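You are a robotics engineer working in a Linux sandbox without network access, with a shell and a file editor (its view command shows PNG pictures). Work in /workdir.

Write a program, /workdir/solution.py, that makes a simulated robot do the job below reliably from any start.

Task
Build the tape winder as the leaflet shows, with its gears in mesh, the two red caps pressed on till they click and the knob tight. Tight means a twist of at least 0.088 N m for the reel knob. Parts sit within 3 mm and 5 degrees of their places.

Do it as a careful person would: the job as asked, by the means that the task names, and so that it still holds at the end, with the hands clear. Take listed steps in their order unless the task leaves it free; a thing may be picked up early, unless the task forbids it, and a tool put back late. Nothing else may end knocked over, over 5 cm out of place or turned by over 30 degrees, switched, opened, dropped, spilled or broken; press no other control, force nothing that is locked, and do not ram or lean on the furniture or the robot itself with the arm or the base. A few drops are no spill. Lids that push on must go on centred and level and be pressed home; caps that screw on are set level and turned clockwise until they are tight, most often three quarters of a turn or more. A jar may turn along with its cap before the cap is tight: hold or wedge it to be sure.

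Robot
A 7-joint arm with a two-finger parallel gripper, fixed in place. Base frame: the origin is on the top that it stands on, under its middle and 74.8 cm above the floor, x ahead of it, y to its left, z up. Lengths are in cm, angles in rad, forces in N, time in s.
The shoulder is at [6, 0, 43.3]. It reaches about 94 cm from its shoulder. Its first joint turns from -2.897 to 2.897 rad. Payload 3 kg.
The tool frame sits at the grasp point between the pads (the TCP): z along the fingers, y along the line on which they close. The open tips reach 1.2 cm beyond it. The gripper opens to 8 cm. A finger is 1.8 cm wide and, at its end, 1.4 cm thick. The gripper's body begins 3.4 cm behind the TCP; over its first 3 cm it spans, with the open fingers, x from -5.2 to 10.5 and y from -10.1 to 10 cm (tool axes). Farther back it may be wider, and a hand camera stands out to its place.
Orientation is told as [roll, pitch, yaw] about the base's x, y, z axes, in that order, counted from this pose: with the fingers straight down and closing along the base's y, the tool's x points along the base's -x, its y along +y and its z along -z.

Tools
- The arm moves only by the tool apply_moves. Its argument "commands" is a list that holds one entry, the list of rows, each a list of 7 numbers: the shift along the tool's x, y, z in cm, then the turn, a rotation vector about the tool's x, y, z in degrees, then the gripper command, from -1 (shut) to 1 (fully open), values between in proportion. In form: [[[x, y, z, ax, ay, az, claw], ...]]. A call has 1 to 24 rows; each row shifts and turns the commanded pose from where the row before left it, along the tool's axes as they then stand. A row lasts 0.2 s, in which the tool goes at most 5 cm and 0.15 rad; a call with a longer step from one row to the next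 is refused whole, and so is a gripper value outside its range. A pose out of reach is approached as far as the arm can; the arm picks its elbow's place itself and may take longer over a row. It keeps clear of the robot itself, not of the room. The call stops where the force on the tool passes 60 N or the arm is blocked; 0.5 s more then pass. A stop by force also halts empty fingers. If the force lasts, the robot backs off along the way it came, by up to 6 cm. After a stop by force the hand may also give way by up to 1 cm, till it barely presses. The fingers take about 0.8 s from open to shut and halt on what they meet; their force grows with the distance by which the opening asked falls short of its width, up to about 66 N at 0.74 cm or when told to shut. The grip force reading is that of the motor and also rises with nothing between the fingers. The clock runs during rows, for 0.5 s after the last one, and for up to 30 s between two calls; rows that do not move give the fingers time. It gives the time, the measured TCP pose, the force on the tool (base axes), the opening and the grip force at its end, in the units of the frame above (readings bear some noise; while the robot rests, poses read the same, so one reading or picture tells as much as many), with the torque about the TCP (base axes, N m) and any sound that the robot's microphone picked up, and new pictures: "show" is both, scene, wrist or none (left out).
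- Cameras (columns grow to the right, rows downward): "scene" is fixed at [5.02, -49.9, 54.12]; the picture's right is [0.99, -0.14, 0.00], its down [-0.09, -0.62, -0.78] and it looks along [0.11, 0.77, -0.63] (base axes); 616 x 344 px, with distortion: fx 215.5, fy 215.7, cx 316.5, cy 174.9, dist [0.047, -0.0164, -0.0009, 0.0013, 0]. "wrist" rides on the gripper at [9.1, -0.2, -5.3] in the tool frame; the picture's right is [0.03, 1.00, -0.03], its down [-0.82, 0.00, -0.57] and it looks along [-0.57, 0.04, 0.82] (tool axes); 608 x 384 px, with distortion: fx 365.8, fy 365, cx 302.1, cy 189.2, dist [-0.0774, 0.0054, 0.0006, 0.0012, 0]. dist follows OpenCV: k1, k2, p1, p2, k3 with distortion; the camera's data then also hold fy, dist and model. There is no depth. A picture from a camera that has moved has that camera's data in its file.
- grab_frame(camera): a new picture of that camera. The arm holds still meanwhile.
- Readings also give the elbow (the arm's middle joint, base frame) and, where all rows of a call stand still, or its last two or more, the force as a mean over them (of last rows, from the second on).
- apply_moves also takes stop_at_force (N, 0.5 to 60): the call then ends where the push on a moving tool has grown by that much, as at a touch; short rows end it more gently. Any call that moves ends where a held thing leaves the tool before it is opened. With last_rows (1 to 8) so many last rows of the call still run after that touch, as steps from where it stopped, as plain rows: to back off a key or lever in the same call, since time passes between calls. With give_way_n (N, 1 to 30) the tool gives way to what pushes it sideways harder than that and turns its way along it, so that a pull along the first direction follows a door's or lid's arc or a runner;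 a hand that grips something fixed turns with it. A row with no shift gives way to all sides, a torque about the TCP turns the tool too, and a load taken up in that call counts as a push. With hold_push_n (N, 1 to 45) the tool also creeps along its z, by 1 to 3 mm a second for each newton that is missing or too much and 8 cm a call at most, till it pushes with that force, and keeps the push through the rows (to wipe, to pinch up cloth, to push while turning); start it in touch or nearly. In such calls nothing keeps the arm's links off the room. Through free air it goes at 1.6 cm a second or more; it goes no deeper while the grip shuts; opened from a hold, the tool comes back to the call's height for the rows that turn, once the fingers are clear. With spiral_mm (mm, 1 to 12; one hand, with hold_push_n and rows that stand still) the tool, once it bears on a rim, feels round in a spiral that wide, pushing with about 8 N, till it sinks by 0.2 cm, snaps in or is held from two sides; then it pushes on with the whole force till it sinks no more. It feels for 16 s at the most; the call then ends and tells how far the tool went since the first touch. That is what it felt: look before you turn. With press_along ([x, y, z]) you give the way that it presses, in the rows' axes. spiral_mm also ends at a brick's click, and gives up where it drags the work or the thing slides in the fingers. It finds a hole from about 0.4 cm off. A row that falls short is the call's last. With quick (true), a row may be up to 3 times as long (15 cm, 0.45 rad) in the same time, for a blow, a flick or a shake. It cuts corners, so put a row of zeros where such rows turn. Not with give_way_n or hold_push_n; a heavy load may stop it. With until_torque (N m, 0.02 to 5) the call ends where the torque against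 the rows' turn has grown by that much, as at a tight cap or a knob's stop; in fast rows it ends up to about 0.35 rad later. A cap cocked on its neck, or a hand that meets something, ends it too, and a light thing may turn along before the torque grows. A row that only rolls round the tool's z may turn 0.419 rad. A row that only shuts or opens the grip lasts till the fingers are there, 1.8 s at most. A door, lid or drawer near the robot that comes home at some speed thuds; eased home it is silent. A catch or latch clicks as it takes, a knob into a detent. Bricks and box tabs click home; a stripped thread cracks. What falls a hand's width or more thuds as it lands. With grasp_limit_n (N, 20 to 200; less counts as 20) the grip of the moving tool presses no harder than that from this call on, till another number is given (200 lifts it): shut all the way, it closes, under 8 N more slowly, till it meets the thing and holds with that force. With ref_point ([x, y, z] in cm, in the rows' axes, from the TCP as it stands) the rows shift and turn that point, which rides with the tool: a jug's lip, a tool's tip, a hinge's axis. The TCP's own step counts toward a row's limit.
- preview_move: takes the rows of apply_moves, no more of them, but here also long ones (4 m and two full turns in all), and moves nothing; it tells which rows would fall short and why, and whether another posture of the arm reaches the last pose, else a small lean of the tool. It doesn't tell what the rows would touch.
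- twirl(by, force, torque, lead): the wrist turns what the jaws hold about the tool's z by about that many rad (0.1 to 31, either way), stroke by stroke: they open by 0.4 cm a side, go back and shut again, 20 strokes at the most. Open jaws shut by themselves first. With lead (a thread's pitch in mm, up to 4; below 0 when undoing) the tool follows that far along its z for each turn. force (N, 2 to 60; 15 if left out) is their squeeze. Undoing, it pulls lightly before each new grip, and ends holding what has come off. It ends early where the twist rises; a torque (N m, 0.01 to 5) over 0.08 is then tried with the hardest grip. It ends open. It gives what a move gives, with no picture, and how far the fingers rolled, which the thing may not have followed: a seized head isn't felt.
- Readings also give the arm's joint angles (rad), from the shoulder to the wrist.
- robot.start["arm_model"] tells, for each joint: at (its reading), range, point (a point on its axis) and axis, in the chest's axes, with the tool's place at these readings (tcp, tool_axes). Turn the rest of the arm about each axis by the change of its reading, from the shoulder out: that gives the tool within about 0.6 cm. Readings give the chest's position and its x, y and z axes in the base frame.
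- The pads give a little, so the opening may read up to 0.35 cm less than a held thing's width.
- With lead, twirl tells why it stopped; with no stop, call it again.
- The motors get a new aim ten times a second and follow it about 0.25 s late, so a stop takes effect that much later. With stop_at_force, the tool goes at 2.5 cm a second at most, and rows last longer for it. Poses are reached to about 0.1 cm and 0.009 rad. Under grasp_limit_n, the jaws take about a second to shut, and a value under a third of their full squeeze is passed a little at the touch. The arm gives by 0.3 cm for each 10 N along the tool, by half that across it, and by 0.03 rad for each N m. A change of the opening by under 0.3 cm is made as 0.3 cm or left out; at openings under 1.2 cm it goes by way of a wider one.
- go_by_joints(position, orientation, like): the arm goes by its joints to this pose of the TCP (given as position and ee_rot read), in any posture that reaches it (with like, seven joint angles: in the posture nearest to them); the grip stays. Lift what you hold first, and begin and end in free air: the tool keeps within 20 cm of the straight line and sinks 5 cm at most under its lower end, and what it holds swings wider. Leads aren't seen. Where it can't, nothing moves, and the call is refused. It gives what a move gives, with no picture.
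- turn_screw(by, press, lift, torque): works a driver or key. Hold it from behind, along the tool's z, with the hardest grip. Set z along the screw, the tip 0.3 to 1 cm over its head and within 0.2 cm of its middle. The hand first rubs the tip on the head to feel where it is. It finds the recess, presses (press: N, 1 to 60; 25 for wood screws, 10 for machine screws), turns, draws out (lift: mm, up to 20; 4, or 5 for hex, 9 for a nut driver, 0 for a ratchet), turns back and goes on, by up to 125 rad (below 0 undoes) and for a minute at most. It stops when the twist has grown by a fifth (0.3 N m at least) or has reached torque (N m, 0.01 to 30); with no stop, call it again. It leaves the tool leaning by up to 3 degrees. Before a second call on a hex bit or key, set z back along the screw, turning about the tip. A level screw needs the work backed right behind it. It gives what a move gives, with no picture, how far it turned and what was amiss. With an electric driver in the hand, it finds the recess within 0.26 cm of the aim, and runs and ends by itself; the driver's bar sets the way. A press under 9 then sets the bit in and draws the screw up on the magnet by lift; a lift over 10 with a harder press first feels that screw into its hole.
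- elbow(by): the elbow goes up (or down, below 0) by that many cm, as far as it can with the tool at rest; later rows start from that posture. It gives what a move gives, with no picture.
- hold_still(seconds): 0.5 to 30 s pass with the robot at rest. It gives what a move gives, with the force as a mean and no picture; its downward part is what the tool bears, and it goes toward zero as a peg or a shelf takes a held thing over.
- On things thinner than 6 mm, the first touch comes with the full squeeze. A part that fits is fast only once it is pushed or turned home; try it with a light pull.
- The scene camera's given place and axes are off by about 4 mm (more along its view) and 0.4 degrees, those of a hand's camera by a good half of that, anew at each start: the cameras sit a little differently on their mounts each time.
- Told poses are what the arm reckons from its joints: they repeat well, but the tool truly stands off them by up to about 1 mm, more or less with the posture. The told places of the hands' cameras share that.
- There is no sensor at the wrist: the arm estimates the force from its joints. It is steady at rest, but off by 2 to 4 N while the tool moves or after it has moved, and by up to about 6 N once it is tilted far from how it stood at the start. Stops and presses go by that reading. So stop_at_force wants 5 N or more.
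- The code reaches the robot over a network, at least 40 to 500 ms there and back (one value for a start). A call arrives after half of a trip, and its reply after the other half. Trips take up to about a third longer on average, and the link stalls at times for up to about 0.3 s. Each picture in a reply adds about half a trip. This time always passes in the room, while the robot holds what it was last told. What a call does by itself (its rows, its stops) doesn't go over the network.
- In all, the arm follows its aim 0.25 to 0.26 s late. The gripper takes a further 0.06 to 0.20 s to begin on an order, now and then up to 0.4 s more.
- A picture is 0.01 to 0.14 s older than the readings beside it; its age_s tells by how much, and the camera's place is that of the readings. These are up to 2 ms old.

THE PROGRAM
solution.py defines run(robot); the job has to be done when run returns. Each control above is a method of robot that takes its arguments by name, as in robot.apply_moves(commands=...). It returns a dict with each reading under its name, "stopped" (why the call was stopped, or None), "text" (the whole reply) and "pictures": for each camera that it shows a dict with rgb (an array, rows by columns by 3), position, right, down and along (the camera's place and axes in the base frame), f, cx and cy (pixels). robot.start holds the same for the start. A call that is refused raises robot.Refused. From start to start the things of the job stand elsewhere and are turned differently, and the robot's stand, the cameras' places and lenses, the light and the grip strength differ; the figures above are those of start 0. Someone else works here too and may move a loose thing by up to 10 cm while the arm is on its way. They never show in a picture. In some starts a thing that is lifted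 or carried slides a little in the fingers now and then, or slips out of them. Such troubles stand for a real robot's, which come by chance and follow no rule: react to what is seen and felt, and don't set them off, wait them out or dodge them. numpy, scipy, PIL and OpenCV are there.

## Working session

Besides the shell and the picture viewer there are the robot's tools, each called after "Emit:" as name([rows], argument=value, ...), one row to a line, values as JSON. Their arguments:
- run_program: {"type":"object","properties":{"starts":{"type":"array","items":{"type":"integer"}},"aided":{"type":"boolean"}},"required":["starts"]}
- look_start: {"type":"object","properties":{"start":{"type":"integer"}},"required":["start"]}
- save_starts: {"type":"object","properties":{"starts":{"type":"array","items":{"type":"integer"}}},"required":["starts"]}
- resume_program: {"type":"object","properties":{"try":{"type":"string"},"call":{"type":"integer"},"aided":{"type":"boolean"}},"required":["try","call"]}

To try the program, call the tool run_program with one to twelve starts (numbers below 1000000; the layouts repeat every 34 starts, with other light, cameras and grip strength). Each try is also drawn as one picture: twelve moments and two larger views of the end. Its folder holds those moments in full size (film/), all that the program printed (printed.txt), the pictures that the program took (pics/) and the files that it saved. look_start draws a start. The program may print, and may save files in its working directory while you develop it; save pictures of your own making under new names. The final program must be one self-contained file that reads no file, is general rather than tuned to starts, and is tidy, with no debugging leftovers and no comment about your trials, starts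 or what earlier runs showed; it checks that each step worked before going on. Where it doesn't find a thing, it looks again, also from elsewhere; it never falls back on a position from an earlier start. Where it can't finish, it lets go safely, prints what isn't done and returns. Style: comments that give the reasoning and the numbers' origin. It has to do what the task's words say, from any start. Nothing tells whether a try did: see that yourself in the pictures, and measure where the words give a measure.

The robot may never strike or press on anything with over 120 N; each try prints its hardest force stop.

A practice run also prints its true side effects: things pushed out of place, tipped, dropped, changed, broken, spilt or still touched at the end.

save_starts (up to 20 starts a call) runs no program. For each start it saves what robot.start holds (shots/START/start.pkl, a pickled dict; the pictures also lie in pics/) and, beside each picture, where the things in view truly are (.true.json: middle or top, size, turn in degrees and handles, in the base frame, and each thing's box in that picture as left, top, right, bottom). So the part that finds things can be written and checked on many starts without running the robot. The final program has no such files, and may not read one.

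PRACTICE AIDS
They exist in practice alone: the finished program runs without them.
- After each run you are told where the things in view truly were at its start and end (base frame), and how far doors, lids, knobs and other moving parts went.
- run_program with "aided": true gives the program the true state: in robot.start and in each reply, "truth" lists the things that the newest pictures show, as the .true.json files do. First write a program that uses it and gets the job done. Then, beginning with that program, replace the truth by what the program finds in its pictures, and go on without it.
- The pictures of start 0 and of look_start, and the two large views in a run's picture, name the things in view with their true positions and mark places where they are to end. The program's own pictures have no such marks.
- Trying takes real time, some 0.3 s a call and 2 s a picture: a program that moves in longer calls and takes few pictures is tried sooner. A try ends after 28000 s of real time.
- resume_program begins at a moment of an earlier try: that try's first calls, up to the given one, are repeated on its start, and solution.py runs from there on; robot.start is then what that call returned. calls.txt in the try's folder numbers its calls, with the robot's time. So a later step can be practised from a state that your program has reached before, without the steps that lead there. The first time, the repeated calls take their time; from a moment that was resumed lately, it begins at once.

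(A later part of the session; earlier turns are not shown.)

```bash
cd /workdir && cat src/a_geometry.py src/b_shapes.py
```

```text
"""Builds the tape winder as its leaflet shows.

The hand camera is calibrated on the winder's base. Every part is then found by its colour,
measured by fitting its drawing to the edges in the pictures, taken, measured again between the
fingers and lowered on to its spindle under a force stop. Units are cm, rad and N.
"""
import itertools
from dataclasses import dataclass, replace

import cv2
import numpy as np
from scipy.spatial.transform import Rotation

# ---------------------------------------------------------------------------------------------
# Poses and pictures
# ---------------------------------------------------------------------------------------------

X, Y, Z = np.eye(3)
FINGERS_DOWN = np.diag([-1.0, 1.0, -1.0])   # the tool's axes at roll = pitch = yaw = 0


def turn(vector):
    return Rotation.from_rotvec(vector).as_matrix()


def turn_vector(matrix):
    return Rotation.from_matrix(matrix).as_rotvec()


def tool_axes(roll, pitch, yaw):
    return Rotation.from_euler("xyz", [roll, pitch, yaw]).as_matrix() @ FINGERS_DOWN


def norm(v):
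    return np.linalg.norm(v, axis=-1)


def unit(v):
    return v / np.maximum(norm(v), 1e-12)[..., None]


def wrap(angle, period=2 * np.pi):
    return (angle + period / 2) % period - period / 2


class Pose:
    """A frame: its axes are the columns of R, its origin is p."""

    def __init__(self, R=np.eye(3), p=(0, 0, 0)):
        self.R, self.p = np.array(R, float), np.array(p, float)

    def __matmul__(self, other):
        return Pose(self.R @ other.R, self.R @ other.p + self.p)

    def inv(self):
        return Pose(self.R.T, -self.R.T @ self.p)

    def out(self, points):
        return np.asarray(points, float) @ self.R.T + self.p

    def into(self, points):
        return (np.asarray(points, float) - self.p) @ self.R

    def shifted(self, by):
        return Pose(self.R, self.p + by)

    def toward(self, other, share):
        swing = turn(share * turn_vector(other.R @ self.R.T))
        return Pose(swing @ self.R, self.p + share * (other.p - self.p))

    def angle_to(self, other):
        return norm(turn_vector(other.R @ self.R.T))

    @property
    def yaw(self):
        return np.arctan2(self.R[1, 0], self.R[0, 0])

    @property
    def tilt(self):
        return np.arccos(np.clip(self.R[2, 2], -1, 1))


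class View:
    """A picture with its camera. `mount` is the camera's true pose in its told one; all views of
    the hand camera share that object, so that a calibration also corrects the earlier ones."""

    def __init__(self, picture, mount=Pose(), tool=None, opening=8.0):
        self.rgb = np.ascontiguousarray(picture["rgb"])
        self.image = cv2.GaussianBlur(self.rgb.astype(np.float32), (0, 0), 0.6)
        axes = np.column_stack([picture["right"], picture["down"], picture["along"]])
        self.told = Pose(turn(turn_vector(axes)), picture["position"])
        self.focal = np.array([picture["f"], picture.get("fy", picture["f"])])
        self.middle = np.array([picture["cx"], picture["cy"]])
        self.dist = np.array(picture.get("dist", np.zeros(5)), float)
        self.mount, self.tool, self.opening = mount, tool, opening
        self.held = None        # the thing between the fingers, which hides what is behind it
        self.likenesses = {}

    @property
    def camera(self):
        return self.told @ self.mount

    def project(self, points):
        q = self.camera.into(points)
        depth = np.maximum(q[..., 2], 1e-2)
        x, y = q[..., 0] / depth, q[..., 1] / depth
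        k1, k2, p1, p2, k3 = self.dist
        x, y = np.clip(x, -4, 4), np.clip(y, -4, 4)
        rr = np.minimum(x * x + y * y, 4.0)     # the lens model folds back outside the picture
        gain = 1 + rr * (k1 + rr * (k2 + rr * k3))
        bent = [x * gain + 2 * p1 * x * y + p2 * (rr + 2 * x * x),
                y * gain + 2 * p2 * x * y + p1 * (rr + 2 * y * y)]
        return np.stack(bent, -1) * self.focal + self.middle

    def on_level(self, pixel, height):
        """The point at that height which the pixel shows."""
        lens = np.array([[self.focal[0], 0, self.middle[0]],
                         [0, self.focal[1], self.middle[1]], [0, 0, 1]])
        flat = cv2.undistortPoints(np.array([[pixel]], float), lens, self.dist)[0, 0]
        ray = self.camera.R @ [*flat, 1.0]
        return self.camera.p + ray * (height - self.camera.p[2]) / min(ray[2], -1e-3)

    def framed(self, pixels, border=3):
        return np.all((pixels > border) & (pixels < np.array(self.rgb.shape[1::-1]) - 1 - border), -1)


def sample(image, pixels, method=cv2.INTER_LINEAR):
    """The image's values at a table of pixel places."""
    pixels = pixels.astype(np.float32)
    return cv2.remap(image, pixels[..., 0], pixels[..., 1], method, borderMode=cv2.BORDER_REPLICATE)


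# ---------------------------------------------------------------------------------------------
# Drawings: every thing is a stack of upright cylinders and prisms
# ---------------------------------------------------------------------------------------------

SPACING = 0.12      # between the points of an edge: about 3 pixels at working distance


def line(a, b, spacing=SPACING):
    """Points along an edge. Each row holds the point and the edge's direction."""
    a, b = np.array(a, float), np.array(b, float)
    n = max(1, round(norm(b - a) / spacing))
    return np.c_[a + np.outer((np.arange(n) + 0.5) / n, b - a), np.tile(unit(b - a), (n, 1))]


def loop(corners, z, spacing=SPACING):
    return np.vstack([line([*a, z], [*b, z], spacing) for a, b in zip(corners, np.roll(corners, -1, 0))])


def ring(radius, z, at=(0, 0)):
    a = np.linspace(0, 2 * np.pi, int(2 * np.pi * radius / SPACING) + 1, endpoint=False)
    c, s = np.cos(a), np.sin(a)
    return np.c_[at[0] + radius * c, at[1] + radius * s, 0 * a + z, -s, c, 0 * a]


def oblong(x0, x1, half_width):
    return np.array([[x0, -half_width], [x1, -half_width], [x1, half_width], [x0, half_width]])


def square(side):
    return oblong(-side / 2, side / 2, side / 2)


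def cogs(count, *widths):
    """Outline with so many cogs, one of them on the x axis. Their width is given at some radii."""
    flank = [(r, np.arcsin(width / 2 / r)) for r, width in widths]
    cog = [(r, -a) for r, a in flank] + flank[::-1]
    return np.array([[r * np.cos(a + at), r * np.sin(a + at)]
                     for at in np.arange(count) * 2 * np.pi / count for r, a in cog])


def teeth(count):
    pitch = 0.125 * count       # the gears' module is 2.5 mm
    return cogs(count, (pitch - 0.315, 0.42), (pitch, 0.34), (pitch + 0.247, 0.125))


class Cylinder:
    SKIN = 0.012    # taken off in sight tests, so that a solid doesn't hide its own visible edges

    def __init__(self, radius, z0, z1, at=(0, 0)):
        self.radius, self.z0, self.z1, self.at = radius, z0, z1, np.array(at, float)
        self.rims = np.vstack([ring(radius, z0, at), ring(radius, z1, at)])

    def edges(self, eye):
        away = eye[:2] - self.at
        if norm(away) < 1.05 * self.radius:
            return self.rims
        grazing = np.arctan2(away[1], away[0]) + np.array([-1, 1]) * np.arccos(self.radius / norm(away))
        sides = self.at + self.radius * np.c_[np.cos(grazing), np.sin(grazing)]
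        return np.vstack([self.rims] + [line([*q, self.z0], [*q, self.z1]) for q in sides])

    def span(self, points, eye):
        """From which share to which the lines from the points to the eye run in the cylinder."""
        start, way = points[:, :2] - self.at, eye - points
        aa = np.maximum((way[:, :2] ** 2).sum(1), 1e-12)
        nearest = -(start * way[:, :2]).sum(1) / aa
        half = np.sqrt(np.maximum(nearest ** 2 - ((start ** 2).sum(1) - (self.radius - self.SKIN) ** 2) / aa, 0))
        rise = np.where(abs(way[:, 2]) < 1e-9, 1e-9, way[:, 2])
        faces = (np.array([[self.z0 + self.SKIN], [self.z1 - self.SKIN]]) - points[:, 2]) / rise
        return (np.maximum(np.maximum(nearest - half, faces.min(0)), 0),
                np.minimum(np.minimum(nearest + half, faces.max(0)), 1))

    def hides(self, points, eye):
        enter, leave = self.span(points, eye)
        return leave > enter


class Prism(Cylinder):
    """Its outline has one radius in each direction from its middle."""

    def __init__(self, corners, z0, z1, spacing=SPACING):
        at = corners.mean(0)
        super().__init__(norm(corners - at).max(), z0, z1, at)
        self.corners = corners
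        self.rims = np.vstack([loop(corners, z0, spacing), loop(corners, z1, spacing)])
        self.uprights = np.array([line([*q, z0], [*q, z1], 1.5 * spacing) for q in corners])
        sides = unit(np.roll(corners, -1, 0) - corners)
        self.after = np.c_[sides[:, 1], -sides[:, 0]]       # outward normals beside each corner
        self.before = np.roll(self.after, 1, 0)
        outline = loop(corners, 0, 0.02)[:, :2] - at
        bearings = np.arctan2(outline[:, 1], outline[:, 0])
        self.bearings, self.radii = np.sort(bearings), norm(outline)[np.argsort(bearings)]

    def edges(self, eye):
        away = eye[:2] - self.corners
        sharp = (self.before * self.after).sum(1) < 0.3
        grazed = (self.before * away).sum(1) * (self.after * away).sum(1) < 0
        return np.vstack([self.rims, self.uprights[sharp | grazed].reshape(-1, 6)])

    def hides(self, points, eye):
        enter, leave = self.span(points, eye)
        hidden = leave > enter
        shares = np.linspace(enter[hidden], leave[hidden], 14, axis=1)[..., None]
        q = (points[hidden, None] + shares * (eye - points[hidden, None]))[..., :2] - self.at
        limit = np.interp(np.arctan2(q[..., 1], q[..., 0]), self.bearings, self.radii)
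        hidden[hidden] = (norm(q) < limit - self.SKIN).any(1)
        return hidden


class Shape:
    """Solids, and marks on their faces such as the mouths of holes."""

    def __init__(self, solids, marks=()):
        self.solids, self.marks = solids, list(marks)
        self.height = max(s.z1 for s in solids)
        walls = np.vstack([np.c_[s.rims[:, :2], np.full(len(s.rims), z)] for s in solids
                           for z in np.linspace(s.z0, s.z1, int((s.z1 - s.z0) / 0.5) + 2)])
        self.cloud = walls[np.unique(np.round(walls / 0.3), axis=0, return_index=True)[1]]
        self.middle = (self.cloud.max(0) + self.cloud.min(0)) / 2
        self.radius = norm((self.cloud - self.middle)[:, :2]).max()


@dataclass(eq=False)
class Thing:
    """A drawing at a place and a size."""
    shape: Shape
    pose: Pose
    scale: float

    def at(self, pose):
        return Thing(self.shape, pose, self.scale)

    def around(self, middle, R):
        """The thing with its middle there and these axes."""
        return self.at(Pose(R, middle - R @ self.shape.middle * self.scale))

    def flipped(self):
        return self.around(self.middle, self.pose.R @ turn(np.pi * X))

    def place(self, points):
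        return self.pose.out(np.asarray(points) * self.scale)

    def local(self, points):
        return self.pose.into(points) / self.scale

    @property
    def cloud(self):
        return self.place(self.shape.cloud)

    @property
    def middle(self):
        return self.place(self.shape.middle)

    def hides(self, points, eye):
        points, eye = self.local(points), self.local(eye)
        return np.any([s.hides(points, eye) for s in self.shape.solids], 0)

    def seen_edges(self, view, others=()):
        """Points and directions of the edges that the view should show."""
        eye = view.camera.p
        edges = np.vstack([s.edges(self.local(eye)) for s in self.shape.solids] + self.shape.marks)
        points, directions = self.place(edges[:, :3]), edges[:, 3:] @ self.pose.R.T
        seen = view.framed(view.project(points)) & ~behind_fingers(view, points)
        for thing in filter(None, (self, view.held, *others)):
            seen[seen] = ~thing.hides(points[seen], eye)
        return points[seen], directions[seen]

    def silhouette(self, view):
        mask = np.zeros(view.rgb.shape[:2], np.uint8)
        for solid in self.shape.solids:
            pixels = np.round(view.project(self.place(solid.rims[:, :3]))).astype(np.int32)
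            cv2.fillConvexPoly(mask, cv2.convexHull(pixels), 1)
        return mask > 0


TIP = 1.2           # the fingertips reach so far beyond the TCP


def finger_boxes(opening):
    """Low and high corners, in the tool's frame, of boxes round the fingers. These are 1.8 by
    1.4 cm at their ends and thicken toward the hand."""
    boxes = []
    for z0, z1, half, thick in ((0.2, TIP, 0.9, 1.6), (-1.0, 0.2, 0.95, 2.1), (-3.4, -1.0, 1.05, 2.7)):
        inner, outer = opening / 2, opening / 2 + thick
        boxes += [[[-half, inner, z0], [half, outer, z1]], [[-half, -outer, z0], [half, -inner, z1]]]
    return np.array(boxes)


def lines_cross(points, eye, boxes):
    """Which of the lines from the points to the eye run through one of the boxes."""
    way = (eye - points)[:, None, None]
    shares = (boxes - points[:, None, None]) / np.where(abs(way) < 1e-9, 1e-9, way)
    return (np.maximum(shares.min(2).max(-1), 0) < np.minimum(shares.max(2).min(-1), 1)).any(1)


def behind_fingers(view, points):
    # The millimetre of margin keeps the fingers' own outline from being taken for a part's.
    boxes = finger_boxes(view.opening) + [[-0.1], [0.1]]
    return lines_cross(view.tool.into(points), view.tool.into(view.camera.p), boxes)


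# ---------------------------------------------------------------------------------------------
# The kit. Measured from close pictures and given for a base plate 20 cm long; all of it scales
# with the plate. The base's x runs from the crank to the roller, its y toward the leaflet.
# ---------------------------------------------------------------------------------------------

CRANK_PIN, IDLER_PIN, REEL_PIN, ROLLER_PIN = (-6.192, 0), (-2.13, 0), (0.93, 0), (7.609, -1.602)
PIN_TOPS = {CRANK_PIN: 5.75, IDLER_PIN: 3.35, REEL_PIN: 7.8, ROLLER_PIN: 6.55}
PLATE_TOP = 1.4
BOARD_MIDDLE, BOARD_THICKNESS = np.array([0, -4.8, 0]), 0.82


def spindle(at, shoulder, tip_radius):
    return [Cylinder(0.776, 1.54, 1.57, at), Cylinder(0.394, 1.57, shoulder, at),
            Cylinder(tip_radius, shoulder + 0.1, PIN_TOPS[at] - 0.08, at)]


def bored(solids, *radii):
    return Shape(solids, [ring(r, z) for r in radii for z in (0, solids[-1].z1)])


def gear(count, height):
    return bored([Prism(teeth(count), 0, 0.985), Cylinder(1.045, 0.985, 2.39),
                  Prism(square(1.385), 2.39, height)], 0.43)


BASE = Shape([Prism(oblong(-9.969, 9.969, 4.418), 0.35, 1.325, 0.3),
              *spindle(CRANK_PIN, 5.0, 0.277), *spindle(IDLER_PIN, 2.59, 0.277), *spindle(REEL_PIN, 7.02, 0.25),
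              Cylinder(0.693, 1.42, 3.77, ROLLER_PIN), Cylinder(0.394, 3.77, 6.48, ROLLER_PIN)])


@dataclass
class Grip:
    """Where the pads can bear on a part."""
    width: float
    tips: float         # height of the fingertips over its foot: 2 mm clear of what is under them
    flats: tuple = ()   # bearings in degrees along which the pads may close; any if there are none
    at: tuple = (0, 0)


@dataclass(eq=False)
class Kind:
    name: str
    colour: str
    shape: Shape
    grips: list         # it is mounted by the first; the others serve to move it or to stand it up
    period: float = 0   # degrees of spin after which it is the same again; 0 if it is round
    two_faced: bool = False     # it may go on either way up

    @property
    def spins(self):
        """The spins that have to be tried when it is sought, 2.5 mm apart at its rim."""
        return np.arange(0, np.radians(self.period) or 1e-3, 0.25 / self.shape.radius)


QUARTERS = (0, 90, 180, 270)
GAPS = tuple(range(15, 360, 30))    # across two gaps of a small gear, each pad bears on two teeth
LARGE_GEAR = Kind("large gear", "white", gear(20, 3.39),
                  [Grip(1.4, 2.65, QUARTERS), Grip(2.1, 1.2), Grip(5.45, 0.18)], 90)
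REEL_GEAR = Kind("reel gear", "blue", gear(12, 3.99),
                 [Grip(1.4, 2.65, QUARTERS), Grip(2.1, 1.2), Grip(3.4, 0.18, GAPS)], 90)
IDLER = Kind("idler gear", "yellow", bored([Prism(teeth(12), 0, 0.985)], 0.43),
             [Grip(3.4, 0.18, GAPS)], 30, two_faced=True)
CAP = Kind("red cap", "red", Shape([Cylinder(0.746, 0, 1.04)], [ring(0.3, 0)]), [Grip(1.5, 0.18)])
CRANK = Kind("crank", "black",
             Shape([Cylinder(1.342, 0, 0.98), Prism(oblong(-3.66, -1.1, 0.63), 0, 0.75),
                    Cylinder(0.69, 1.05, 3.42, (-3.0, 0))], [loop(square(1.48), z) for z in (0, 0.98)]),
             [Grip(2.7, 0.18, (90, 270)), Grip(1.4, 1.6, at=(-3.0, 0))], 360)
ROLLER = Kind("guide roller", "brass",
              bored([Cylinder(1.085, 0, 0.27), Cylinder(0.79, 0.27, 1.92), Cylinder(1.085, 1.92, 2.19)], 0.43),
              [Grip(2.2, 0.18)], two_faced=True)
LOWER_FLANGE = Kind("lower flange", "orange",
                    Shape([Cylinder(2.785, 0, 0.28), Cylinder(1.186, 0.28, 1.685)],
                          [loop(square(1.485), z) for z in (0, 1.685)]),
                    [Grip(2.4, 0.45), Grip(5.6, -0.3)], 90)
COIL = Kind("tape coil", "black", bored([Cylinder(2.39, 0, 1.335)], 1.25, 1.39),
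            [Grip(4.8, 0.22)], two_faced=True)
UPPER_FLANGE = Kind("upper flange", "teal",
                    bored([Cylinder(2.785, 0, 0.28), Cylinder(0.975, 0.28, 1.28)], 0.425),
                    [Grip(2.0, 0.45), Grip(5.6, -0.3)])
KNOB = Kind("reel knob", "black",       # its ribs show only in the outline of its foot
            Shape([Prism(cogs(18, (1.31, 0.28), (1.4, 0.19)), 0, 0.001), Cylinder(1.33, 0.001, 1.28)], [ring(0.3, 0)]),
            [Grip(2.75, 0.2)], 20)
KINDS = (LARGE_GEAR, REEL_GEAR, IDLER, CAP, CRANK, ROLLER, LOWER_FLANGE, COIL, UPPER_FLANGE, KNOB)


@dataclass(eq=False)
class Step:
    kind: Kind
    pin: tuple
    seat: float         # height of the part's foot over the board once it is home


# The leaflet's pictures 2 to 10, in their order.
STEPS = (Step(LARGE_GEAR, CRANK_PIN, 1.6), Step(REEL_GEAR, REEL_PIN, 1.6),
         Step(IDLER, IDLER_PIN, 1.6), Step(CAP, IDLER_PIN, 2.65),
         Step(ROLLER, ROLLER_PIN, 3.8), Step(CRANK, CRANK_PIN, 4.0), Step(CAP, CRANK_PIN, 5.05),
         Step(LOWER_FLANGE, REEL_PIN, 4.0), Step(COIL, REEL_PIN, 4.3),
         Step(UPPER_FLANGE, REEL_PIN, 5.7), Step(KNOB, REEL_PIN, 7.1))
```

```bash
cd /workdir && cat src/c_fit.py src/g_parts.py; cat dev/debug.py dev/lib.py dev/t28.py dev/resume.py dev/lg
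```

```text
# ---------------------------------------------------------------------------------------------
# Fitting drawings to pictures
# ---------------------------------------------------------------------------------------------

COARSE_TO_FINE = (7, 5, 3.5, 2.5, 1.5, 1.5)     # pixels within which edges are sought, round by round
FINE = (3, 2, 1.5, 1.5)
FAR_TO_FINE = (24, 20, 16, 13, 10, 8) + COARSE_TO_FINE
# Of a thing's edges 40 to 80% show in a picture; a drawing laid on something else gets up to 30%.
# Where a thing is known to be, a fair share is enough.
FAIR, CONVINCING, SURE = 0.25, 0.34, 0.48


def match_edges(view, points, directions, reach):
    """Seeks a colour step across each edge point. Gives how many pixels off it lies, how distinct
    it is (0 to 1), and how many pixels a shift of the point by a cm along each axis would make."""
    if not len(points):
        return np.zeros(0), np.zeros(0), np.zeros((0, 3))
    pixels = view.project(points)
    slopes = (view.project(points[:, None] + 0.01 * np.eye(3)) - pixels[:, None]) * 100
    along = unit(np.einsum("ni,nij->nj", directions, slopes))
    across = np.c_[-along[:, 1], along[:, 0]]
    offsets = np.arange(-reach - 1, reach + 1.01, 0.5)
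    track = pixels[:, None] + across[:, None] * offsets[:, None]
    left, right = (sample(view.image, track + side * along[:, None], cv2.INTER_CUBIC) for side in (-1, 1))
    profile = (left + right) / 2
    step = norm(profile[:, 2:] - profile[:, :-2])
    peaks = (step[:, 1:-1] >= step[:, :-2]) & (step[:, 1:-1] > step[:, 2:])
    # An edge that crosses the track aslant also differs from left to right, and isn't this one.
    aslant = norm(left - right)[:, 2:-2]
    distinct = peaks * step[:, 1:-1] ** 2 / (step[:, 1:-1] ** 2 + aslant ** 2 + 7.0 ** 2)
    best = (distinct * step[:, 1:-1] ** 0.25 * np.exp(-(offsets[2:-2] / reach) ** 2)).argmax(1)
    rows = np.arange(len(points))
    a, b, c = (step[rows, best + k] for k in range(3))
    miss = offsets[best + 2] + np.clip(0.25 * (a - c) / np.minimum(a - 2 * b + c, -1e-6), -0.25, 0.25)
    return miss, distinct[rows, best], np.einsum("nij,nj->ni", slopes, across)


def robust_step(slopes, misses, weights, reach, prior_slopes, prior_misses):
    """Least squares in which edges far from the consensus count little. The prior's rows come in
    standard deviations; one edge point is worth about one pixel, as neighbours share their errors."""
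    step = np.zeros(slopes.shape[1])
    for width in (0.6, 0.4, 0.25, 0.25):
        w = weights / (1 + ((misses - slopes @ step) / (width * reach)) ** 2)
        step = np.linalg.solve(slopes.T @ (slopes * w[:, None]) + prior_slopes.T @ prior_slopes,
                               slopes.T @ (w * misses) + prior_slopes.T @ prior_misses)
    return step


def fit(thing, views, play, reaches=COARSE_TO_FINE, others=(), axes=np.eye(3)):
    """Moves a thing on to its edges in the views. `play` tells how far off it is expected to be:
    three shifts along `axes` and three turns about them."""
    first = thing.pose
    stiffness = np.kron(np.eye(2), axes.T) / np.array(play, float)[:, None]
    for reach in reaches:
        rows = []
        for view in views:
            points, directions = thing.seen_edges(view, others)
            miss, weight, slope = match_edges(view, points, directions, reach)
            rows.append(np.c_[slope, np.cross(points - thing.pose.p, slope), miss, weight])
        rows = np.vstack(rows)
        back = np.r_[first.p - thing.pose.p, turn_vector(first.R @ thing.pose.R.T)]
        step = robust_step(rows[:, :6], rows[:, 6], rows[:, 7], reach, stiffness, stiffness @ back)
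        thing = thing.at(Pose(turn(step[3:]) @ thing.pose.R, thing.pose.p + step[:3]))
    return thing


def matches(thing, view, others=()):
    """How well the view bears out each point of a thing's edges, from 0 to 1."""
    miss, weight, _ = match_edges(view, *thing.seen_edges(view, others), 2)
    return weight * np.exp(-(miss / 0.8) ** 2)


def support(thing, views, others=()):
    """Which share of a thing's edges the views bear out."""
    points = np.concatenate([matches(thing, view, others) for view in views])
    return points.sum() / max(len(points), 20)


def calibrate(base, views):
    """Fits the base's pose, the kit's scale and the camera's seat on its mount together. The views
    need different turns and leans of the hand, or the last can't be told from the first."""
    mount = views[0].mount
    # The mount is said to be off by some 2.5 mm and a quarter degree; the base lies level.
    stiffness = np.diag(1 / np.array([3, 3, 1, 0.003, 0.003, 0.2, 0.05] + [0.25] * 3 + [0.005] * 3))
    for reach in FAR_TO_FINE:
        rows = []
        for view in views:
            points, directions = base.seen_edges(view)
            miss, weight, slope = match_edges(view, points, directions, reach)
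            arm, camera = points - base.pose.p, view.camera
            rows.append(np.c_[slope, np.cross(arm, slope), (arm * slope).sum(1), -slope @ camera.R,
                              -np.cross(points - camera.p, slope) @ camera.R, miss, weight])
        rows = np.vstack(rows)
        back = np.r_[0, 0, 0, np.cross(base.pose.R[:, 2], Z), 0, -mount.p, -turn_vector(mount.R)]
        step = robust_step(rows[:, :13], rows[:, 13], rows[:, 14], reach, stiffness, stiffness @ back)
        base = Thing(BASE, Pose(turn(step[3:6]) @ base.pose.R, base.pose.p + step[:3]), base.scale * (1 + step[6]))
        moved = mount @ Pose(turn(step[10:]), step[7:10])
        mount.R, mount.p = moved.R, moved.p
    return base


# ---------------------------------------------------------------------------------------------
# The loose parts
# ---------------------------------------------------------------------------------------------

def in_sight(view, points):
    return (view.framed(view.project(points)) & ~behind_fingers(view, points)
            & ~lines_cross(points, view.camera.p, STAND_BOXES))


def best_views(views, spot, count=3):
    """The views that show a spot whole and from nearest."""
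    around = spot + 2 * np.vstack([np.eye(3), -np.eye(3)[:2]])

    def demerit(view):
        return 100 * (~in_sight(view, around)).sum() + norm(view.camera.p - spot)

    views = sorted(views, key=demerit)[:count]
    return [view for view in views if demerit(view) < demerit(views[0]) + 60]


class Finder:
    """Finds and measures the loose parts."""

    def __init__(self, room, board_colour):
        self.room, self.board_colour = room, board_colour
        self.dice = np.random.default_rng(0)

    def layers(self, kind, views):
        """The views' likeness to the kind's colour, less that of the mounted parts."""
        layers = []
        for view in views:
            layer = likeness(view, kind.colour, self.board_colour).copy()
            for thing in self.room.mounted.values():
                inside = thing.silhouette(view)
                if layer[inside].sum() > 0.5 * inside.sum():
                    layer[inside] = 0
            layers.append(layer)
        return layers

    def features(self, kind, views):
        edges = [edge_bearings(view.image) for view in views]
        return [np.float32(np.dstack([e.real, e.imag, layer])) for e, layer in zip(edges, self.layers(kind, views))]

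    def rating(self, kind, thing, views):
        """How well a thing is borne out: the share of its edges that show, and its colour. A vivid
        one has to show and then counts too; black and white can get lost in gleams and shadows. A scrap
        at a picture's border counts for nothing, nor does a place where no part can be."""
        room = self.room
        if (max(in_sight(view, thing.cloud).mean() for view in views) < 0.7
                or room.wall_gaps(thing.cloud).min() < 0 or room.floor_gaps(thing.cloud).min() < -0.7):
            return 0
        edges = support(thing, views, room.winder)
        patch = np.mean([(patch_weights(thing, view) * likeness(view, kind.colour, self.board_colour)).sum()
                         for view in views])
        return (edges + 0.06) * (patch > 0.4) if kind.colour in HUES else edges * (patch > 0.1 or edges > SURE)

    def spots(self, kind, views, heights):
        """The places with a patch of the kind's colour and size, so high over what is under them.
        The likeliest come first."""
        room, cell, layers = self.room, 0.4, self.layers(kind, views)
        size, found = kind.shape.radius / cell, []
        for height in heights:
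            points = room.bench.out(grid(np.arange(-44, 46, cell), np.arange(-26, 24, cell), 0))
            points[..., 2] = room.floor_under(points) + height
            like = plan(views, layers, points, room.mounted.values())[0][..., 0]
            score = cv2.GaussianBlur(like, (0, 0), 0.5 * size) - 1.3 * cv2.GaussianBlur(like, (0, 0), 1.3 * size)
            peaks = (score == cv2.dilate(score, np.ones((7, 7)))) & (score > 0.05) & (room.wall_gaps(points) > 1)
            if height > 2:      # so high up a part can only lie on the winder
                peaks &= (abs(room.base.local(points)) < [12, 6.5, 12]).all(-1)
            found += zip(score[peaks], points[peaks])
        spots = []
        for _, spot in sorted(found, key=lambda t: -t[0]):
            if (all(norm((spot - other)[:2]) > 1.5 for other in spots) and self.is_vacant(spot)
                    and any(in_sight(view, spot[None]) for view in views)):
                spots.append(spot)
        return spots

    def best_fit(self, kind, views, tries, play):
        """Fits the best of the scored tries. Gives the highest rating and its thing."""
        others = self.room.winder
        fits = [fit(thing, views, play, FINE, others) for _, thing in sorted(tries, key=lambda t: -t[0])[:4]]
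        rating, thing = max(((self.rating(kind, thing, views), thing) for thing in fits), key=lambda t: t[0])

        def merit(face):
            # A cap or the knob on its head differs only by the edge of its hole, so each edge counts.
            if kind.two_faced:
                return face.pose.R[2, 2]
            return sum((matches(face, view, others) - CONVINCING).sum() for view in views)

        return rating, max(thing, thing.flipped(), key=merit)

    def standing(self, kind, views, spot):
        """The rating and the likeliest pose of such a part that stands near the spot."""
        room, features = self.room, self.features(kind, views)
        # Near an edge it may stand on either level, or tilted from the one to the other.
        around = ring(kind.shape.radius + 0.8, 0)[:, :3]
        floors = room.floor_under(spot + around)
        downhill = np.cross(unit((floors - floors.mean()) @ around), Z)
        tilts = (0, 0.2, 0.4) if np.ptp(floors) > 0.1 else (0,)
        steps = np.arange(-0.8 - kind.shape.radius / 2, 0.8 + kind.shape.radius / 2, 0.06)
        shifts = np.vstack([grid(steps, steps, z).reshape(-1, 3)
                            for z in np.arange(floors.min(), floors.max() + 0.1, BOARD_THICKNESS / 3)])
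        tries = []
        for tilt, spin in itertools.product(tilts, kind.spins):
            thing = Thing(kind.shape, Pose(turn(tilt * downhill) @ turn(Z * spin)), room.base.scale)
            thing.pose.p += [*(spot - thing.middle)[:2], -thing.cloud[:, 2].min()]
            tries.append(slide(thing, views, features, shifts, room.winder))
        lean = 0.15 if len(tilts) > 1 else 0.01
        return self.best_fit(kind, views, tries, (0.3, 0.3, 0.05 + lean, lean, lean, 0.2))

    def lying(self, kind, views, spot, hints=()):
        """The same for a part that may lie any way up and on anything: of many attitudes, the best
        are varied by ever less."""
        room, features = self.room, self.features(kind, views)
        steps = np.arange(-1.3, 1.3, 0.1)
        shifts = np.vstack([grid(steps, steps, z).reshape(-1, 3) for z in steps[::2]])
        part = Thing(kind.shape, Pose(), room.base.scale)
        attitudes = [*Rotation.random(150, self.dice).as_matrix(), *turn(np.outer(np.arange(0, 6.3, 0.4), Z))]
        things, tries = [*hints, *(part.around(spot, R) for R in attitudes)], []
        for spread in (0.3, 0.2, 0.12, 0.07, 0):
            tries += [slide(thing, views, features, shifts, room.winder) for thing in things]
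            tries = sorted(tries, key=lambda t: -t[0])[:10]
            things = [thing.around(thing.middle, turn(self.dice.normal(0, spread, 3)) @ thing.pose.R)
                      for _, thing in tries * 6]
        rating, thing = self.best_fit(kind, views, tries, [0.3] * 6)
        # With so much freedom more edges match by chance, above all in a single view.
        return rating * (0.88 if len(views) > 1 else 0.75), thing

    def on_spindle(self, step, views):
        """The same for the step's part if it is somewhere on its spindle."""
        base, kind = self.room.base, step.kind
        features, steps = self.features(kind, views), np.linspace(-0.3, 0.3, 11)
        shifts = np.vstack([grid(steps, steps, z).reshape(-1, 3) for z in steps])
        things = [Thing(kind.shape, Pose(turn(Z * spin), base.place([*step.pin, height])), base.scale)
                  for height in np.arange(step.seat, PIN_TOPS[step.pin], 0.6) for spin in kind.spins]
        tries = [slide(thing, views, features, shifts, self.room.winder) for thing in things]
        return self.best_fit(kind, views, tries, (0.1, 0.1, 0.2, 0.08, 0.08, 0.2))

    def measure(self, step, views, expected):
        """The rating and the pose of the step's part, which should be about as expected."""
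        on_pin = norm(self.room.base.local(expected.pose.p)[:2] - step.pin) < 1
        upright = self.on_spindle(step, views) if on_pin else self.standing(step.kind, views, expected.middle)
        if upright[0] > SURE:
            return upright
        lying = self.lying(step.kind, views, expected.middle, [expected])
        return lying if lying[0] > 1.05 * upright[0] else upright

    def sightings(self, kind, views, thorough):
        """Yields ratings and poses of what may be such a part, the likeliest first."""
        room, due = self.room, STEPS[len(self.room.mounted)]
        for spot in self.spots(kind, views, [0.8])[:6]:
            yield self.standing(kind, best_views(views, spot), spot)
        if thorough and kind is due.kind:
            yield self.on_spindle(due, best_views(views, room.base.place([*due.pin, due.seat])))
        if thorough:
            for spot in self.spots(kind, views, np.arange(0.8, 7.5, 1.1))[:8 if kind is due.kind else 3]:
                yield self.lying(kind, best_views(views, spot), spot)

    def take_stock(self, views):
        """Lists all the parts that lie about: first those that stand, the plainest before the
        fainter, then the rest. The part that is due is the one that may have fallen. The knob
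        comes last of all, as the coil's core and the crank's hub look like it."""
        room = self.room
        room.loose, needed = [], [step.kind for step in STEPS[len(room.mounted):]]
        searches = itertools.product(((False, SURE), (False, CONVINCING), (True, CONVINCING)), needed)
        for (thorough, enough), kind in sorted(searches, key=lambda search: search[1] is KNOB):
            if (sum(known is kind for known, _ in room.loose) == needed.count(kind)
                    or kind is needed[0] and enough < SURE and not thorough):
                continue
            best = None
            for rating, thing in self.sightings(kind, views, thorough):
                if rating > enough and self.is_vacant(thing.middle):
                    enough, best = rating, thing
                if enough > SURE:
                    break
            if best:
                room.loose.append((kind, best))
                log("  stock", "THOROUGH" * thorough, kind.name, enough, best.middle, np.degrees(best.pose.tilt))  #DBG

    def is_vacant(self, spot):
        """Whether no other part is known to be there."""
        room = self.room
        return (all(norm((thing.cloud - spot)[:, :2]).min() > 0.7 and norm(thing.middle - spot) > 1.2
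                    for _, thing in room.loose)
                and all(norm(thing.middle - spot) > 0.6 for thing in room.mounted.values()))




import pickle, time
TRACE=[]; SHOTS=[]; TILES=[]; CALLS=[0]; LOG=open('log.txt','w')
np.set_printoptions(precision=2,suppress=True,linewidth=200)
def log(*a):
    print('[%d]'%CALLS[0],*['%.3f'%x if isinstance(x,(float,np.floating)) else np.array(x) if isinstance(x,list) else x for x in a],file=LOG,flush=True)
def show(views,things,others=()):
    for v in views:
        im=v.rgb.copy()
        for t in things:
            for x,y in v.project(t.seen_edges(v,[o for o in others if o is not t])[0]): im[int(round(y)),int(round(x))]=(255,0,255)
        cv2.putText(im,'%d #%d'%(CALLS[0],getattr(v,'number',-1)),(5,20),0,.6,(255,255,0),2)
        cv2.imwrite('o%03d.png'%len(TILES),im[...,::-1]); TILES.append(1)
class Spy:
    def __init__(s,r): s.r=r; s.start=r.start; s.Refused=r.Refused
    def __getattr__(s,n):
        def f(**k):
            try: o=getattr(s.r,n)(**k)
            except s.Refused as e: log('REFUSED',n,e); raise
            CALLS[0]+=1; s.last=o
            st=o.get('stopped')
            if 'position' in o: TRACE.append((CALLS[0],n,{k:o.get(k) for k in ('position','ee_rot','wrist_force','wrist_torque','gripper_width','gripper_force','joint angles','time_s')}))
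            if o.get('heard') or (st and 'as was asked' not in st) or 'out of reach' in o['text']: log('   !',n,o.get('heard'),st,'out of reach' in o['text'],o.get('position'))
            return o
        return f
_look=Arm.look
def look(self):
    v=_look(self); o=self.robot.last; v.number=len(SHOTS)
    SHOTS.append(dict(o['pictures']['wrist'],tool=(self.pose.R,self.pose.p),w=self.opening,truth=o.get('truth'),tag=CALLS[0]))
    return v
Arm.look=look
STATES={}
def checkpoint(b):
    r=b.room; P=lambda p:(p.R,p.p)
    STATES[CALLS[0]]=dict(base=(P(r.base.pose),r.base.scale),bench=P(r.bench),board=r.board,leaflet=P(r.leaflet),lw=r.leaflet_width,mount=P(b.arm.mount),col=b.finder.board_colour,
        loose=[(KINDS.index(k),P(t.pose)) for k,t in r.loose],mounted=[(STEPS.index(s),P(t.pose)) for s,t in r.mounted.items()],aim=P(b.arm.aim),
        start={k:b.robot.start[k] for k in ('arm_model','chest axes','chest position','ee_rot','position')})
    pickle.dump(STATES,open('states.pkl','wb'))
def restore(b,S):
    P=lambda p:Pose(*p); sc=S['base'][1]; b.arm.linkage=Linkage(S['start']); b.arm.mount=P(S['mount'])
    r=b.room=Room(b.arm,Thing(BASE,P(S['base'][0]),sc)); r.bench,r.board,r.leaflet,r.leaflet_width=P(S['bench']),S['board'],P(S['leaflet']),S['lw']
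    r.loose=[(KINDS[k],Thing(KINDS[k].shape,P(p),sc)) for k,p in S['loose']]; r.mounted={STEPS[k]:Thing(STEPS[k].kind.shape,P(p),sc) for k,p in S['mounted']}
    b.finder=Finder(r,S['col']); b.arm.claw=b.arm.opening/4-1; b.robot.start.update(S['start'])
_run=run
def run(robot):
    t=time.time()
    try: _run(Spy(robot))
    finally:
        for s in SHOTS: s['rgb']=cv2.imencode('.png',s['rgb'])[1]
        pickle.dump(SHOTS,open('shots.pkl','wb')); pickle.dump(TRACE,open('trace.pkl','wb')); log('real',time.time()-t,'cpu',time.process_time())
import glob,pickle,time,sys
for _f in sorted(glob.glob('/workdir/src/[a-z]_*.py')): exec(compile(open(_f).read(),_f,'exec'))
from mont import mont
def log(*a): print(*a)
def show(*a): pass
def checkpoint(*a): pass
np.set_printoptions(precision=2,suppress=True,linewidth=170)
class Fake:
    class Refused(Exception): pass
    def __init__(s,n): s.start=pickle.load(open(f'/workdir/shots/{n if n<36 else n%34}/start.pkl','rb'))
L=pickle.load(open('/workdir/dev/layouts.pkl','rb'))
def get(s,n): return next((t for t in L[s%34].values() if t['name']==n),None)
class KinArm(Arm):
    false_alarm=False
    log=False
    def glide(s,goal,speed=0,**k):
        (q,),(ok,)=s.linkage.postures([goal],near=s.joints)
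        if s.log and norm(goal.p-s.aim.p)>0: print('glide',goal.p,ok)
        if ok: s.joints=q; s.aim=s.pose=goal
        return ok
    def swing(s,goal,q):
        if s.log: print('swing',goal.p,q)
        s.joints=q; s.aim=s.pose=goal; return True
    def look(s): return None
    def jaws(s,o,**k): s.opening=o
def kin(n):
    arm=KinArm(Fake(n)); b=get(n,'winder base')
    if b is None:
        w=get(n,'work board'); P=Pose(turn(Z*np.radians(w['yaw'])),[*w['centre'][:2],w['foot_top_z'][1]]); P.p=P.out([0,4.8,0]); sc=1
    else: P=Pose(turn(Z*np.radians(b['yaw'])),[*b['centre'][:2],b['foot_top_z'][0]]); sc=b['size'][0]/20
    room=Room(arm,Thing(BASE,P,sc)); at=room.bench.into(arm.pose.p)
    if at[1]>0: arm.glide(Pose(arm.aim.R,room.bench.out([0,-2,at[2]])))
    return arm,room
def load(run):
    S=pickle.load(open(f'/workdir/runs/{run}/shots.pkl','rb')); m=Pose(); V=[]
    for s in S:
        if s['rgb'].ndim<3: s['rgb']=cv2.imdecode(s['rgb'],1)
        v=View(s,m,Pose(*s['tool']),s['w']); v.tag=s['tag']; v.truth=s['truth']; v.raw=s; V.append(v)
    return V
def overlay(v,things,k=2,others=(),col=(255,0,255)):
    im=cv2.resize(v.rgb,None,fx=k,fy=k,interpolation=cv2.INTER_CUBIC)
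    for t in things:
        for x,y in (v.project(t.seen_edges(v,others)[0])+.5)*k-.5: im[int(round(y)),int(round(x))]=col
    return im
def crop(v,t,k=3,size=110,others=()):
    im=overlay(v,[t],k,others,(0,255,0)); c=(v.project(t.middle)+.5)*k
    return cv2.getRectSubPix(im,(size*k,size*k),(float(round(c[0]))+.5,float(round(c[1]))+.5))
NAMES={'large gear':LARGE_GEAR,'idler gear':IDLER,'reel gear':REEL_GEAR,'crank':CRANK,'lower flange':LOWER_FLANGE,'label tape coil':COIL,'upper flange':UPPER_FLANGE,'guide roller':ROLLER,'spindle cap':CAP,'reel knob':KNOB}
def truths(V,sc):
    D={}
    for v in V:
        for t in v.truth or []:
            if t['name'] in NAMES and not any(k[0]==t['name'] and norm(np.array(k[1])-t['centre'])<1 for k in D): D[t['name'],tuple(t['centre'])]=t
    out=[]
    for t in D.values():
        k=NAMES[t['name']]; P=Pose(turn(Z*np.radians(t['yaw'])),t['centre']); P.p=P.out(-k.shape.middle*sc)
        out.append((k,Thing(k.shape,P,sc),t))
    return sorted(out,key=lambda o:KINDS.index(o[0]))
def calibrated(r):
    V=load(r); R,p,s,mR,mp=pickle.load(open('/workdir/dev/calib.pkl','rb'))[r]; V[0].mount.R,V[0].mount.p=mR,mp
    return V,Thing(BASE,Pose(R,p),s)
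RUNS=list(pickle.load(open('/workdir/dev/calib.pkl','rb')))
def state(run,call=1e9):
    S=pickle.load(open(f'/workdir/runs/{run}/states.pkl','rb')); return S[max(c for c in S if c<=call)]
def loadc(run):
    V=load(run); S=state(run); V[0].mount.R,V[0].mount.p=S['mount']; return V,S
def restored(run,call):
    V,_=loadc(run); s=state(run,call); arm,room=kin(int(run.split('start')[1])); sc=s['base'][1]; P=lambda p:Pose(*p)
    arm.linkage=Linkage(s['start']); arm.camera=V[0].tool.inv()@V[0].told; room=Room(arm,Thing(BASE,P(s['base'][0]),sc))
    room.bench,room.board,room.leaflet,room.leaflet_width=P(s['bench']),s['board'],P(s['leaflet']),s['lw']
    room.loose=[(KINDS[k],Thing(KINDS[k].shape,P(p),sc)) for k,p in s['loose']]; room.mounted={STEPS[k]:Thing(STEPS[k].kind.shape,P(p),sc) for k,p in s['mounted']}
    B=Builder.__new__(Builder); B.arm,B.room,B.finder,B.failed=arm,room,Finder(room,s['col']),[]; arm.mount=V[0].mount
    return V,B
def trace(run): return [(c,n,Pose(tool_axes(*r['ee_rot']),r['position']),np.array(r['joint angles']),r) for c,n,r in pickle.load(open(f'/workdir/runs/{run}/trace.pkl','rb'))]
from lib import *
def holding(run,cg,c,kind):
    V,B=restored(run,cg); T={c:(P,q,r) for c,n,P,q,r in trace(run)}; room=B.room; arm=B.arm
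    part=min([t for k,t in room.loose if k is kind],key=lambda t:norm(t.middle-T[cg][0].p)); room.loose=[x for x in room.loose if x[1] is not part]
    room.held=part.at(T[cg][0].inv()@part.pose); arm.aim=arm.pose=T[c][0]; arm.joints=T[c][1]; arm.opening=T[c][2]['gripper_width']
    return B
if __name__=='__main__':
  for a in (('028_start86',36,37,LARGE_GEAR),('028_start86',342,343,CRANK)):
    B=holding(*a); room,arm=B.room,B.arm; pose=arm.aim; outward=(pose.p-SHOULDER)*[1,1,0]
    for h in (5.5,7.5):
      for drift,toward in itertools.product((0,3,6,9),(unit(outward),-room.bench.R[:,1])):
        top=room.raised(pose,h).shifted(drift*toward); way=[pose.toward(top,s) for s in np.linspace(0,1,5+drift)]
        q,ok=arm.linkage.postures(way,near=arm.joints); f,_,b=room.hand_gaps(way,arm.opening,room.held); g=room.arm_gaps(q)
        print(h,drift,top.p,ok.all(),q[-1],'f %.1f %.1f b %.1f %.1f a %.1f %.1f'%(f[0],f.min(),b[0],b.min(),g[0],g.min()))
import sys,pickle,base64,subprocess
# resume.py RUN CALL [extra.py]: builds a solution.py that goes on from the last checkpoint at or before CALL
S=pickle.load(open(f'/workdir/runs/{sys.argv[1]}/states.pkl','rb')); k=max(c for c in S if c<=int(sys.argv[2])); print(list(S),k)
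open('/workdir/dev/_res.py','w').write(f"""
import base64
STATE=pickle.loads(base64.b64decode({base64.b64encode(pickle.dumps(S[k]))!r}))
def resumed(b): print([s.kind.name for s in itertools.dropwhile(b.do,[s for s in STEPS if s not in b.room.mounted])])
def _run(robot):
    robot.start['pictures']=robot.grab_frame(camera='wrist')['pictures']
    b=Builder(robot); restore(b,STATE); resumed(b)
""")
subprocess.run(['/workdir/dev/build.sh','dev/debug.py','dev/_res.py']+sys.argv[3:])
#!/bin/bash
# lg run from to
awk -v a=${2:-0} -v b=${3:-9999} '{n=substr($1,2)+0; if (substr($1,1,1)!="[") n=last; last=n; if (n>=a && n<=b) print}' /workdir/runs/$1/log.txt | grep "^\[" | grep -v -e stock | uniq | sed -e 's/time_s.*//' | cut -c1-${W:-200}
```

```bash
cd /workdir && W=170 dev/lg 028_start86 25 110; echo ...; W=170 dev/lg 028_start86 322 380; cd dev; python3 t28.py
```

```text
[25] base [ 41.2  -19.75   0.9 ] -33.351 1.026 0.574
[25] leaflet 0.253 [ 9.08 12.32 -0.82] 43.000
[25] large gear
[30]   close 0.533 [26.68 -6.    2.54] [ 0.06  0.01 -0.12] 0.225 detour 0.196
[36]   grip [-0.02  0.02 -0.  ] -0.057 36.100
[37] TROUBLE the hand can't get there 1.380
[40] large gear
[54]   base 0.594 1 [-0.02  0.    0.02] [ 0.03  0.09 -0.02]
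[61]   close 0.601 [26.96 -6.16  2.69] [0.07 0.   0.05] 0.218 detour 0.198
[67]   grip [ 0.08  0.05 -0.04] -0.057 36.100
[68] TROUBLE the hand can't get there 1.380
[71] large gear
[85]   base 0.581 1 [0.03 0.03 0.  ] [ 0.23 -0.05  0.06]
[90]   close 0.604 [27.19 -6.31  2.57] [ 0.05  0.01 -0.08] 0.211 detour 0.197
[96]   grip [0.01 0.03 0.02] -0.057 36.300
[97] TROUBLE the hand can't get there 1.380
[100] large gear
...
[322]   base 0.487 1 [ 0.    0.02 -0.  ] [0.22 0.04 0.14]
[322]   gear 0.098 0.000
[322]   gear 0.274 0.544
[322]   check 0.553 [ 0.01 -0.05  0.01] 0.317
[322] crank
[324] REFUSED go_by_joints it found no way there; nothing moved
[325] REFUSED go_by_joints it found no way there; nothing moved
[331]   close 0.446 [18.83 -8.62  2.64] [-0.03 -0.07 -0.01] 0.890 detour 0.749
[336]   close 0.470 [18.84 -8.62  2.58] [ 0.01 -0.01 -0.06] 0.138 detour 0.614
[342]   grip [-0.06 -0.03  0.01] -0.057 35.800
[344] REFUSED go_by_joints it found no way there; nothing moved
[345] REFUSED go_by_joints it found no way there; nothing moved
[346] REFUSED go_by_joints it found no way there; nothing moved
[347] REFUSED go_by_joints it found no way there; nothing moved
[348] REFUSED go_by_joints it found no way there; nothing moved
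[349] REFUSED go_by_joints it found no way there; nothing moved
[350] REFUSED go_by_joints it found no way there; nothing moved
[350] TROUBLE the hand can't get there 1.350
[350] REFUSED go_by_joints it found no way there; nothing moved
[357]    ! apply_moves thud None False [ 11.37 -30.13   5.41]
[357] crank
[358]    ! apply_moves thud None False [ 11.38 -30.13   5.39]
[371]   base 0.473 1 [-0.07  0.02 -0.  ] [ 0.14 -0.03  0.09]
[371]   gear -0.057 0.531
[371]   gear 0.526 0.385
5.5 0 [26.97 -6.21 10.36] True [-0.22  0.28  0.14  3.    0.87  0.07 -0.39] f 2.1 2.1 b 3.3 1.4 a 1.8 -0.4
5.5 0 [26.97 -6.21 10.36] True [-0.22  0.28  0.14  3.    0.87  0.07 -0.39] f 2.1 2.1 b 3.3 1.4 a 1.8 -0.4
5.5 3 [29.85 -7.06 10.36] True [-0.21  0.28  0.05  2.95  0.61  0.12 -0.2 ] f 2.1 2.1 b 3.3 3.3 a 1.8 -0.2
5.5 3 [25.32 -8.72 10.36] True [-0.2   0.29  0.04  3.    0.98  0.08 -0.57] f 2.1 0.7 b 3.3 0.8 a 1.8 -0.2
5.5 6 [32.72 -7.91 10.36] True [-0.14  0.3  -0.05  2.87  0.53  0.18 -0.14] f 2.1 2.1 b 3.3 3.0 a 1.8 -0.9
5.5 6 [ 23.67 -11.22  10.36] True [-0.22  0.29 -0.04  3.    1.01  0.09 -0.71] f 2.1 0.3 b 3.3 0.8 a 1.8 0.4
5.5 9 [35.6  -8.77 10.36] True [-0.1   0.33 -0.1   2.79  0.47  0.24 -0.1 ] f 2.1 2.1 b 3.3 2.8 a 1.8 -1.4
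5.5 9 [ 22.02 -13.73  10.36] True [-0.27  0.3  -0.11  3.    0.99  0.08 -0.81] f 2.1 0.3 b 3.3 0.7 a 1.8 1.6
7.5 0 [26.97 -6.21 12.36] True [ 0.65  0.23 -0.64  3.    1.1   0.28 -0.52] f 2.1 2.1 b 3.3 0.8 a 1.8 -4.6
7.5 0 [26.97 -6.21 12.36] True [ 0.65  0.23 -0.64  3.    1.1   0.28 -0.52] f 2.1 2.1 b 3.3 0.8 a 1.8 -4.6
7.5 3 [29.85 -7.06 12.36] True [-0.16  0.18 -0.04  2.99  0.46  0.18 -0.08] f 2.1 2.1 b 3.3 3.1 a 1.8 0.1
7.5 3 [25.32 -8.72 12.36] True [ 0.78  0.3  -0.83  3.    1.21  0.34 -0.7 ] f 2.1 1.2 b 3.3 0.2 a 1.8 -6.3
7.5 6 [32.72 -7.91 12.36] True [-0.13  0.21 -0.09  2.91  0.38  0.24 -0.03] f 2.1 2.1 b 3.3 3.2 a 1.8 -0.4
7.5 6 [ 23.67 -11.22  12.36] True [ 0.76  0.35 -0.91  3.    1.25  0.37 -0.84] f 2.1 0.6 b 3.3 0.1 a 1.8 -7.1
7.5 9 [35.6  -8.77 12.36] True [-0.11  0.24 -0.12  2.83  0.34  0.29 -0.01] f 2.1 2.1 b 3.3 3.0 a 1.8 -0.9
7.5 9 [ 22.02 -13.73  12.36] True [ 0.63  0.35 -0.89  3.    1.23  0.35 -0.93] f 2.1 0.3 b 3.3 0.1 a 1.8 -6.1
5.5 0 [21.29 -8.57  9.33] True [-1.54  0.44  0.58  2.96 -1.75  0.4  -2.28] f 3.6 2.1 b 2.3 2.3 a 5.5 5.5
5.5 0 [21.29 -8.57  9.33] True [-1.54  0.44  0.58  2.96 -1.75  0.4  -2.28] f 3.6 2.1 b 2.3 2.3 a 5.5 5.5
5.5 3 [ 23.91 -10.04   9.33] True [-1.51  0.45  0.61  2.91 -1.61  0.41 -2.38] f 3.6 3.5 b 2.3 2.3 a 5.5 5.5
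5.5 3 [ 19.64 -11.08   9.33] True [-1.58  0.41  0.51  2.96 -1.78  0.38 -2.37] f 3.6 0.5 b 2.3 1.9 a 5.5 5.3
5.5 6 [ 26.52 -11.5    9.33] True [-1.49  0.46  0.64  2.86 -1.48  0.42 -2.47] f 3.6 3.6 b 2.3 2.3 a 5.5 5.5
5.5 6 [ 17.99 -13.58   9.33] True [-1.63  0.39  0.43  2.95 -1.8   0.35 -2.47] f 3.6 0.1 b 2.3 0.7 a 5.5 5.0
5.5 9 [ 29.14 -12.97   9.33] True [-1.48  0.49  0.67  2.79 -1.37  0.45 -2.55] f 3.6 3.6 b 2.3 2.3 a 5.5 5.5
5.5 9 [ 16.34 -16.09   9.33] True [-1.66  0.37  0.36  2.93 -1.81  0.33 -2.58] f 3.6 0.6 b 2.3 0.1 a 5.5 5.0
7.5 0 [21.29 -8.57 11.33] False [-0.63  0.28 -0.2   3.   -1.59  0.08 -2.31] f 3.6 2.1 b 2.3 1.8 a 5.5 5.5
7.5 0 [21.29 -8.57 11.33] False [-0.63  0.28 -0.2   3.   -1.59  0.08 -2.31] f 3.6 2.1 b 2.3 1.8 a 5.5 5.5
7.5 3 [ 23.91 -10.04  11.33] True [-1.54  0.32  0.67  2.97 -1.43  0.35 -2.51] f 3.6 3.2 b 2.3 2.3 a 5.5 5.5
7.5 3 [ 19.64 -11.08  11.33] False [-0.27  0.33 -0.64  3.   -1.59 -0.05 -2.4 ] f 3.6 0.5 b 2.3 1.5 a 5.5 5.3
7.5 6 [ 26.52 -11.5   11.33] True [-1.53  0.35  0.71  2.91 -1.31  0.38 -2.6 ] f 3.6 3.6 b 2.3 2.3 a 5.5 5.5
7.5 6 [ 17.99 -13.58  11.33] False [-0.64  0.27 -0.44  3.   -1.61  0.06 -2.55] f 3.6 -0.7 b 2.3 0.3 a 5.5 5.1
7.5 9 [ 29.14 -12.97  11.33] True [-1.52  0.39  0.74  2.85 -1.22  0.42 -2.67] f 3.6 3.6 b 2.3 2.3 a 5.5 5.5
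7.5 9 [ 16.34 -16.09  11.33] True [-1.68  0.25  0.39  2.99 -1.65  0.28 -2.72] f 3.6 -0.4 b 2.3 -0.3 a 5.5 5.0
```

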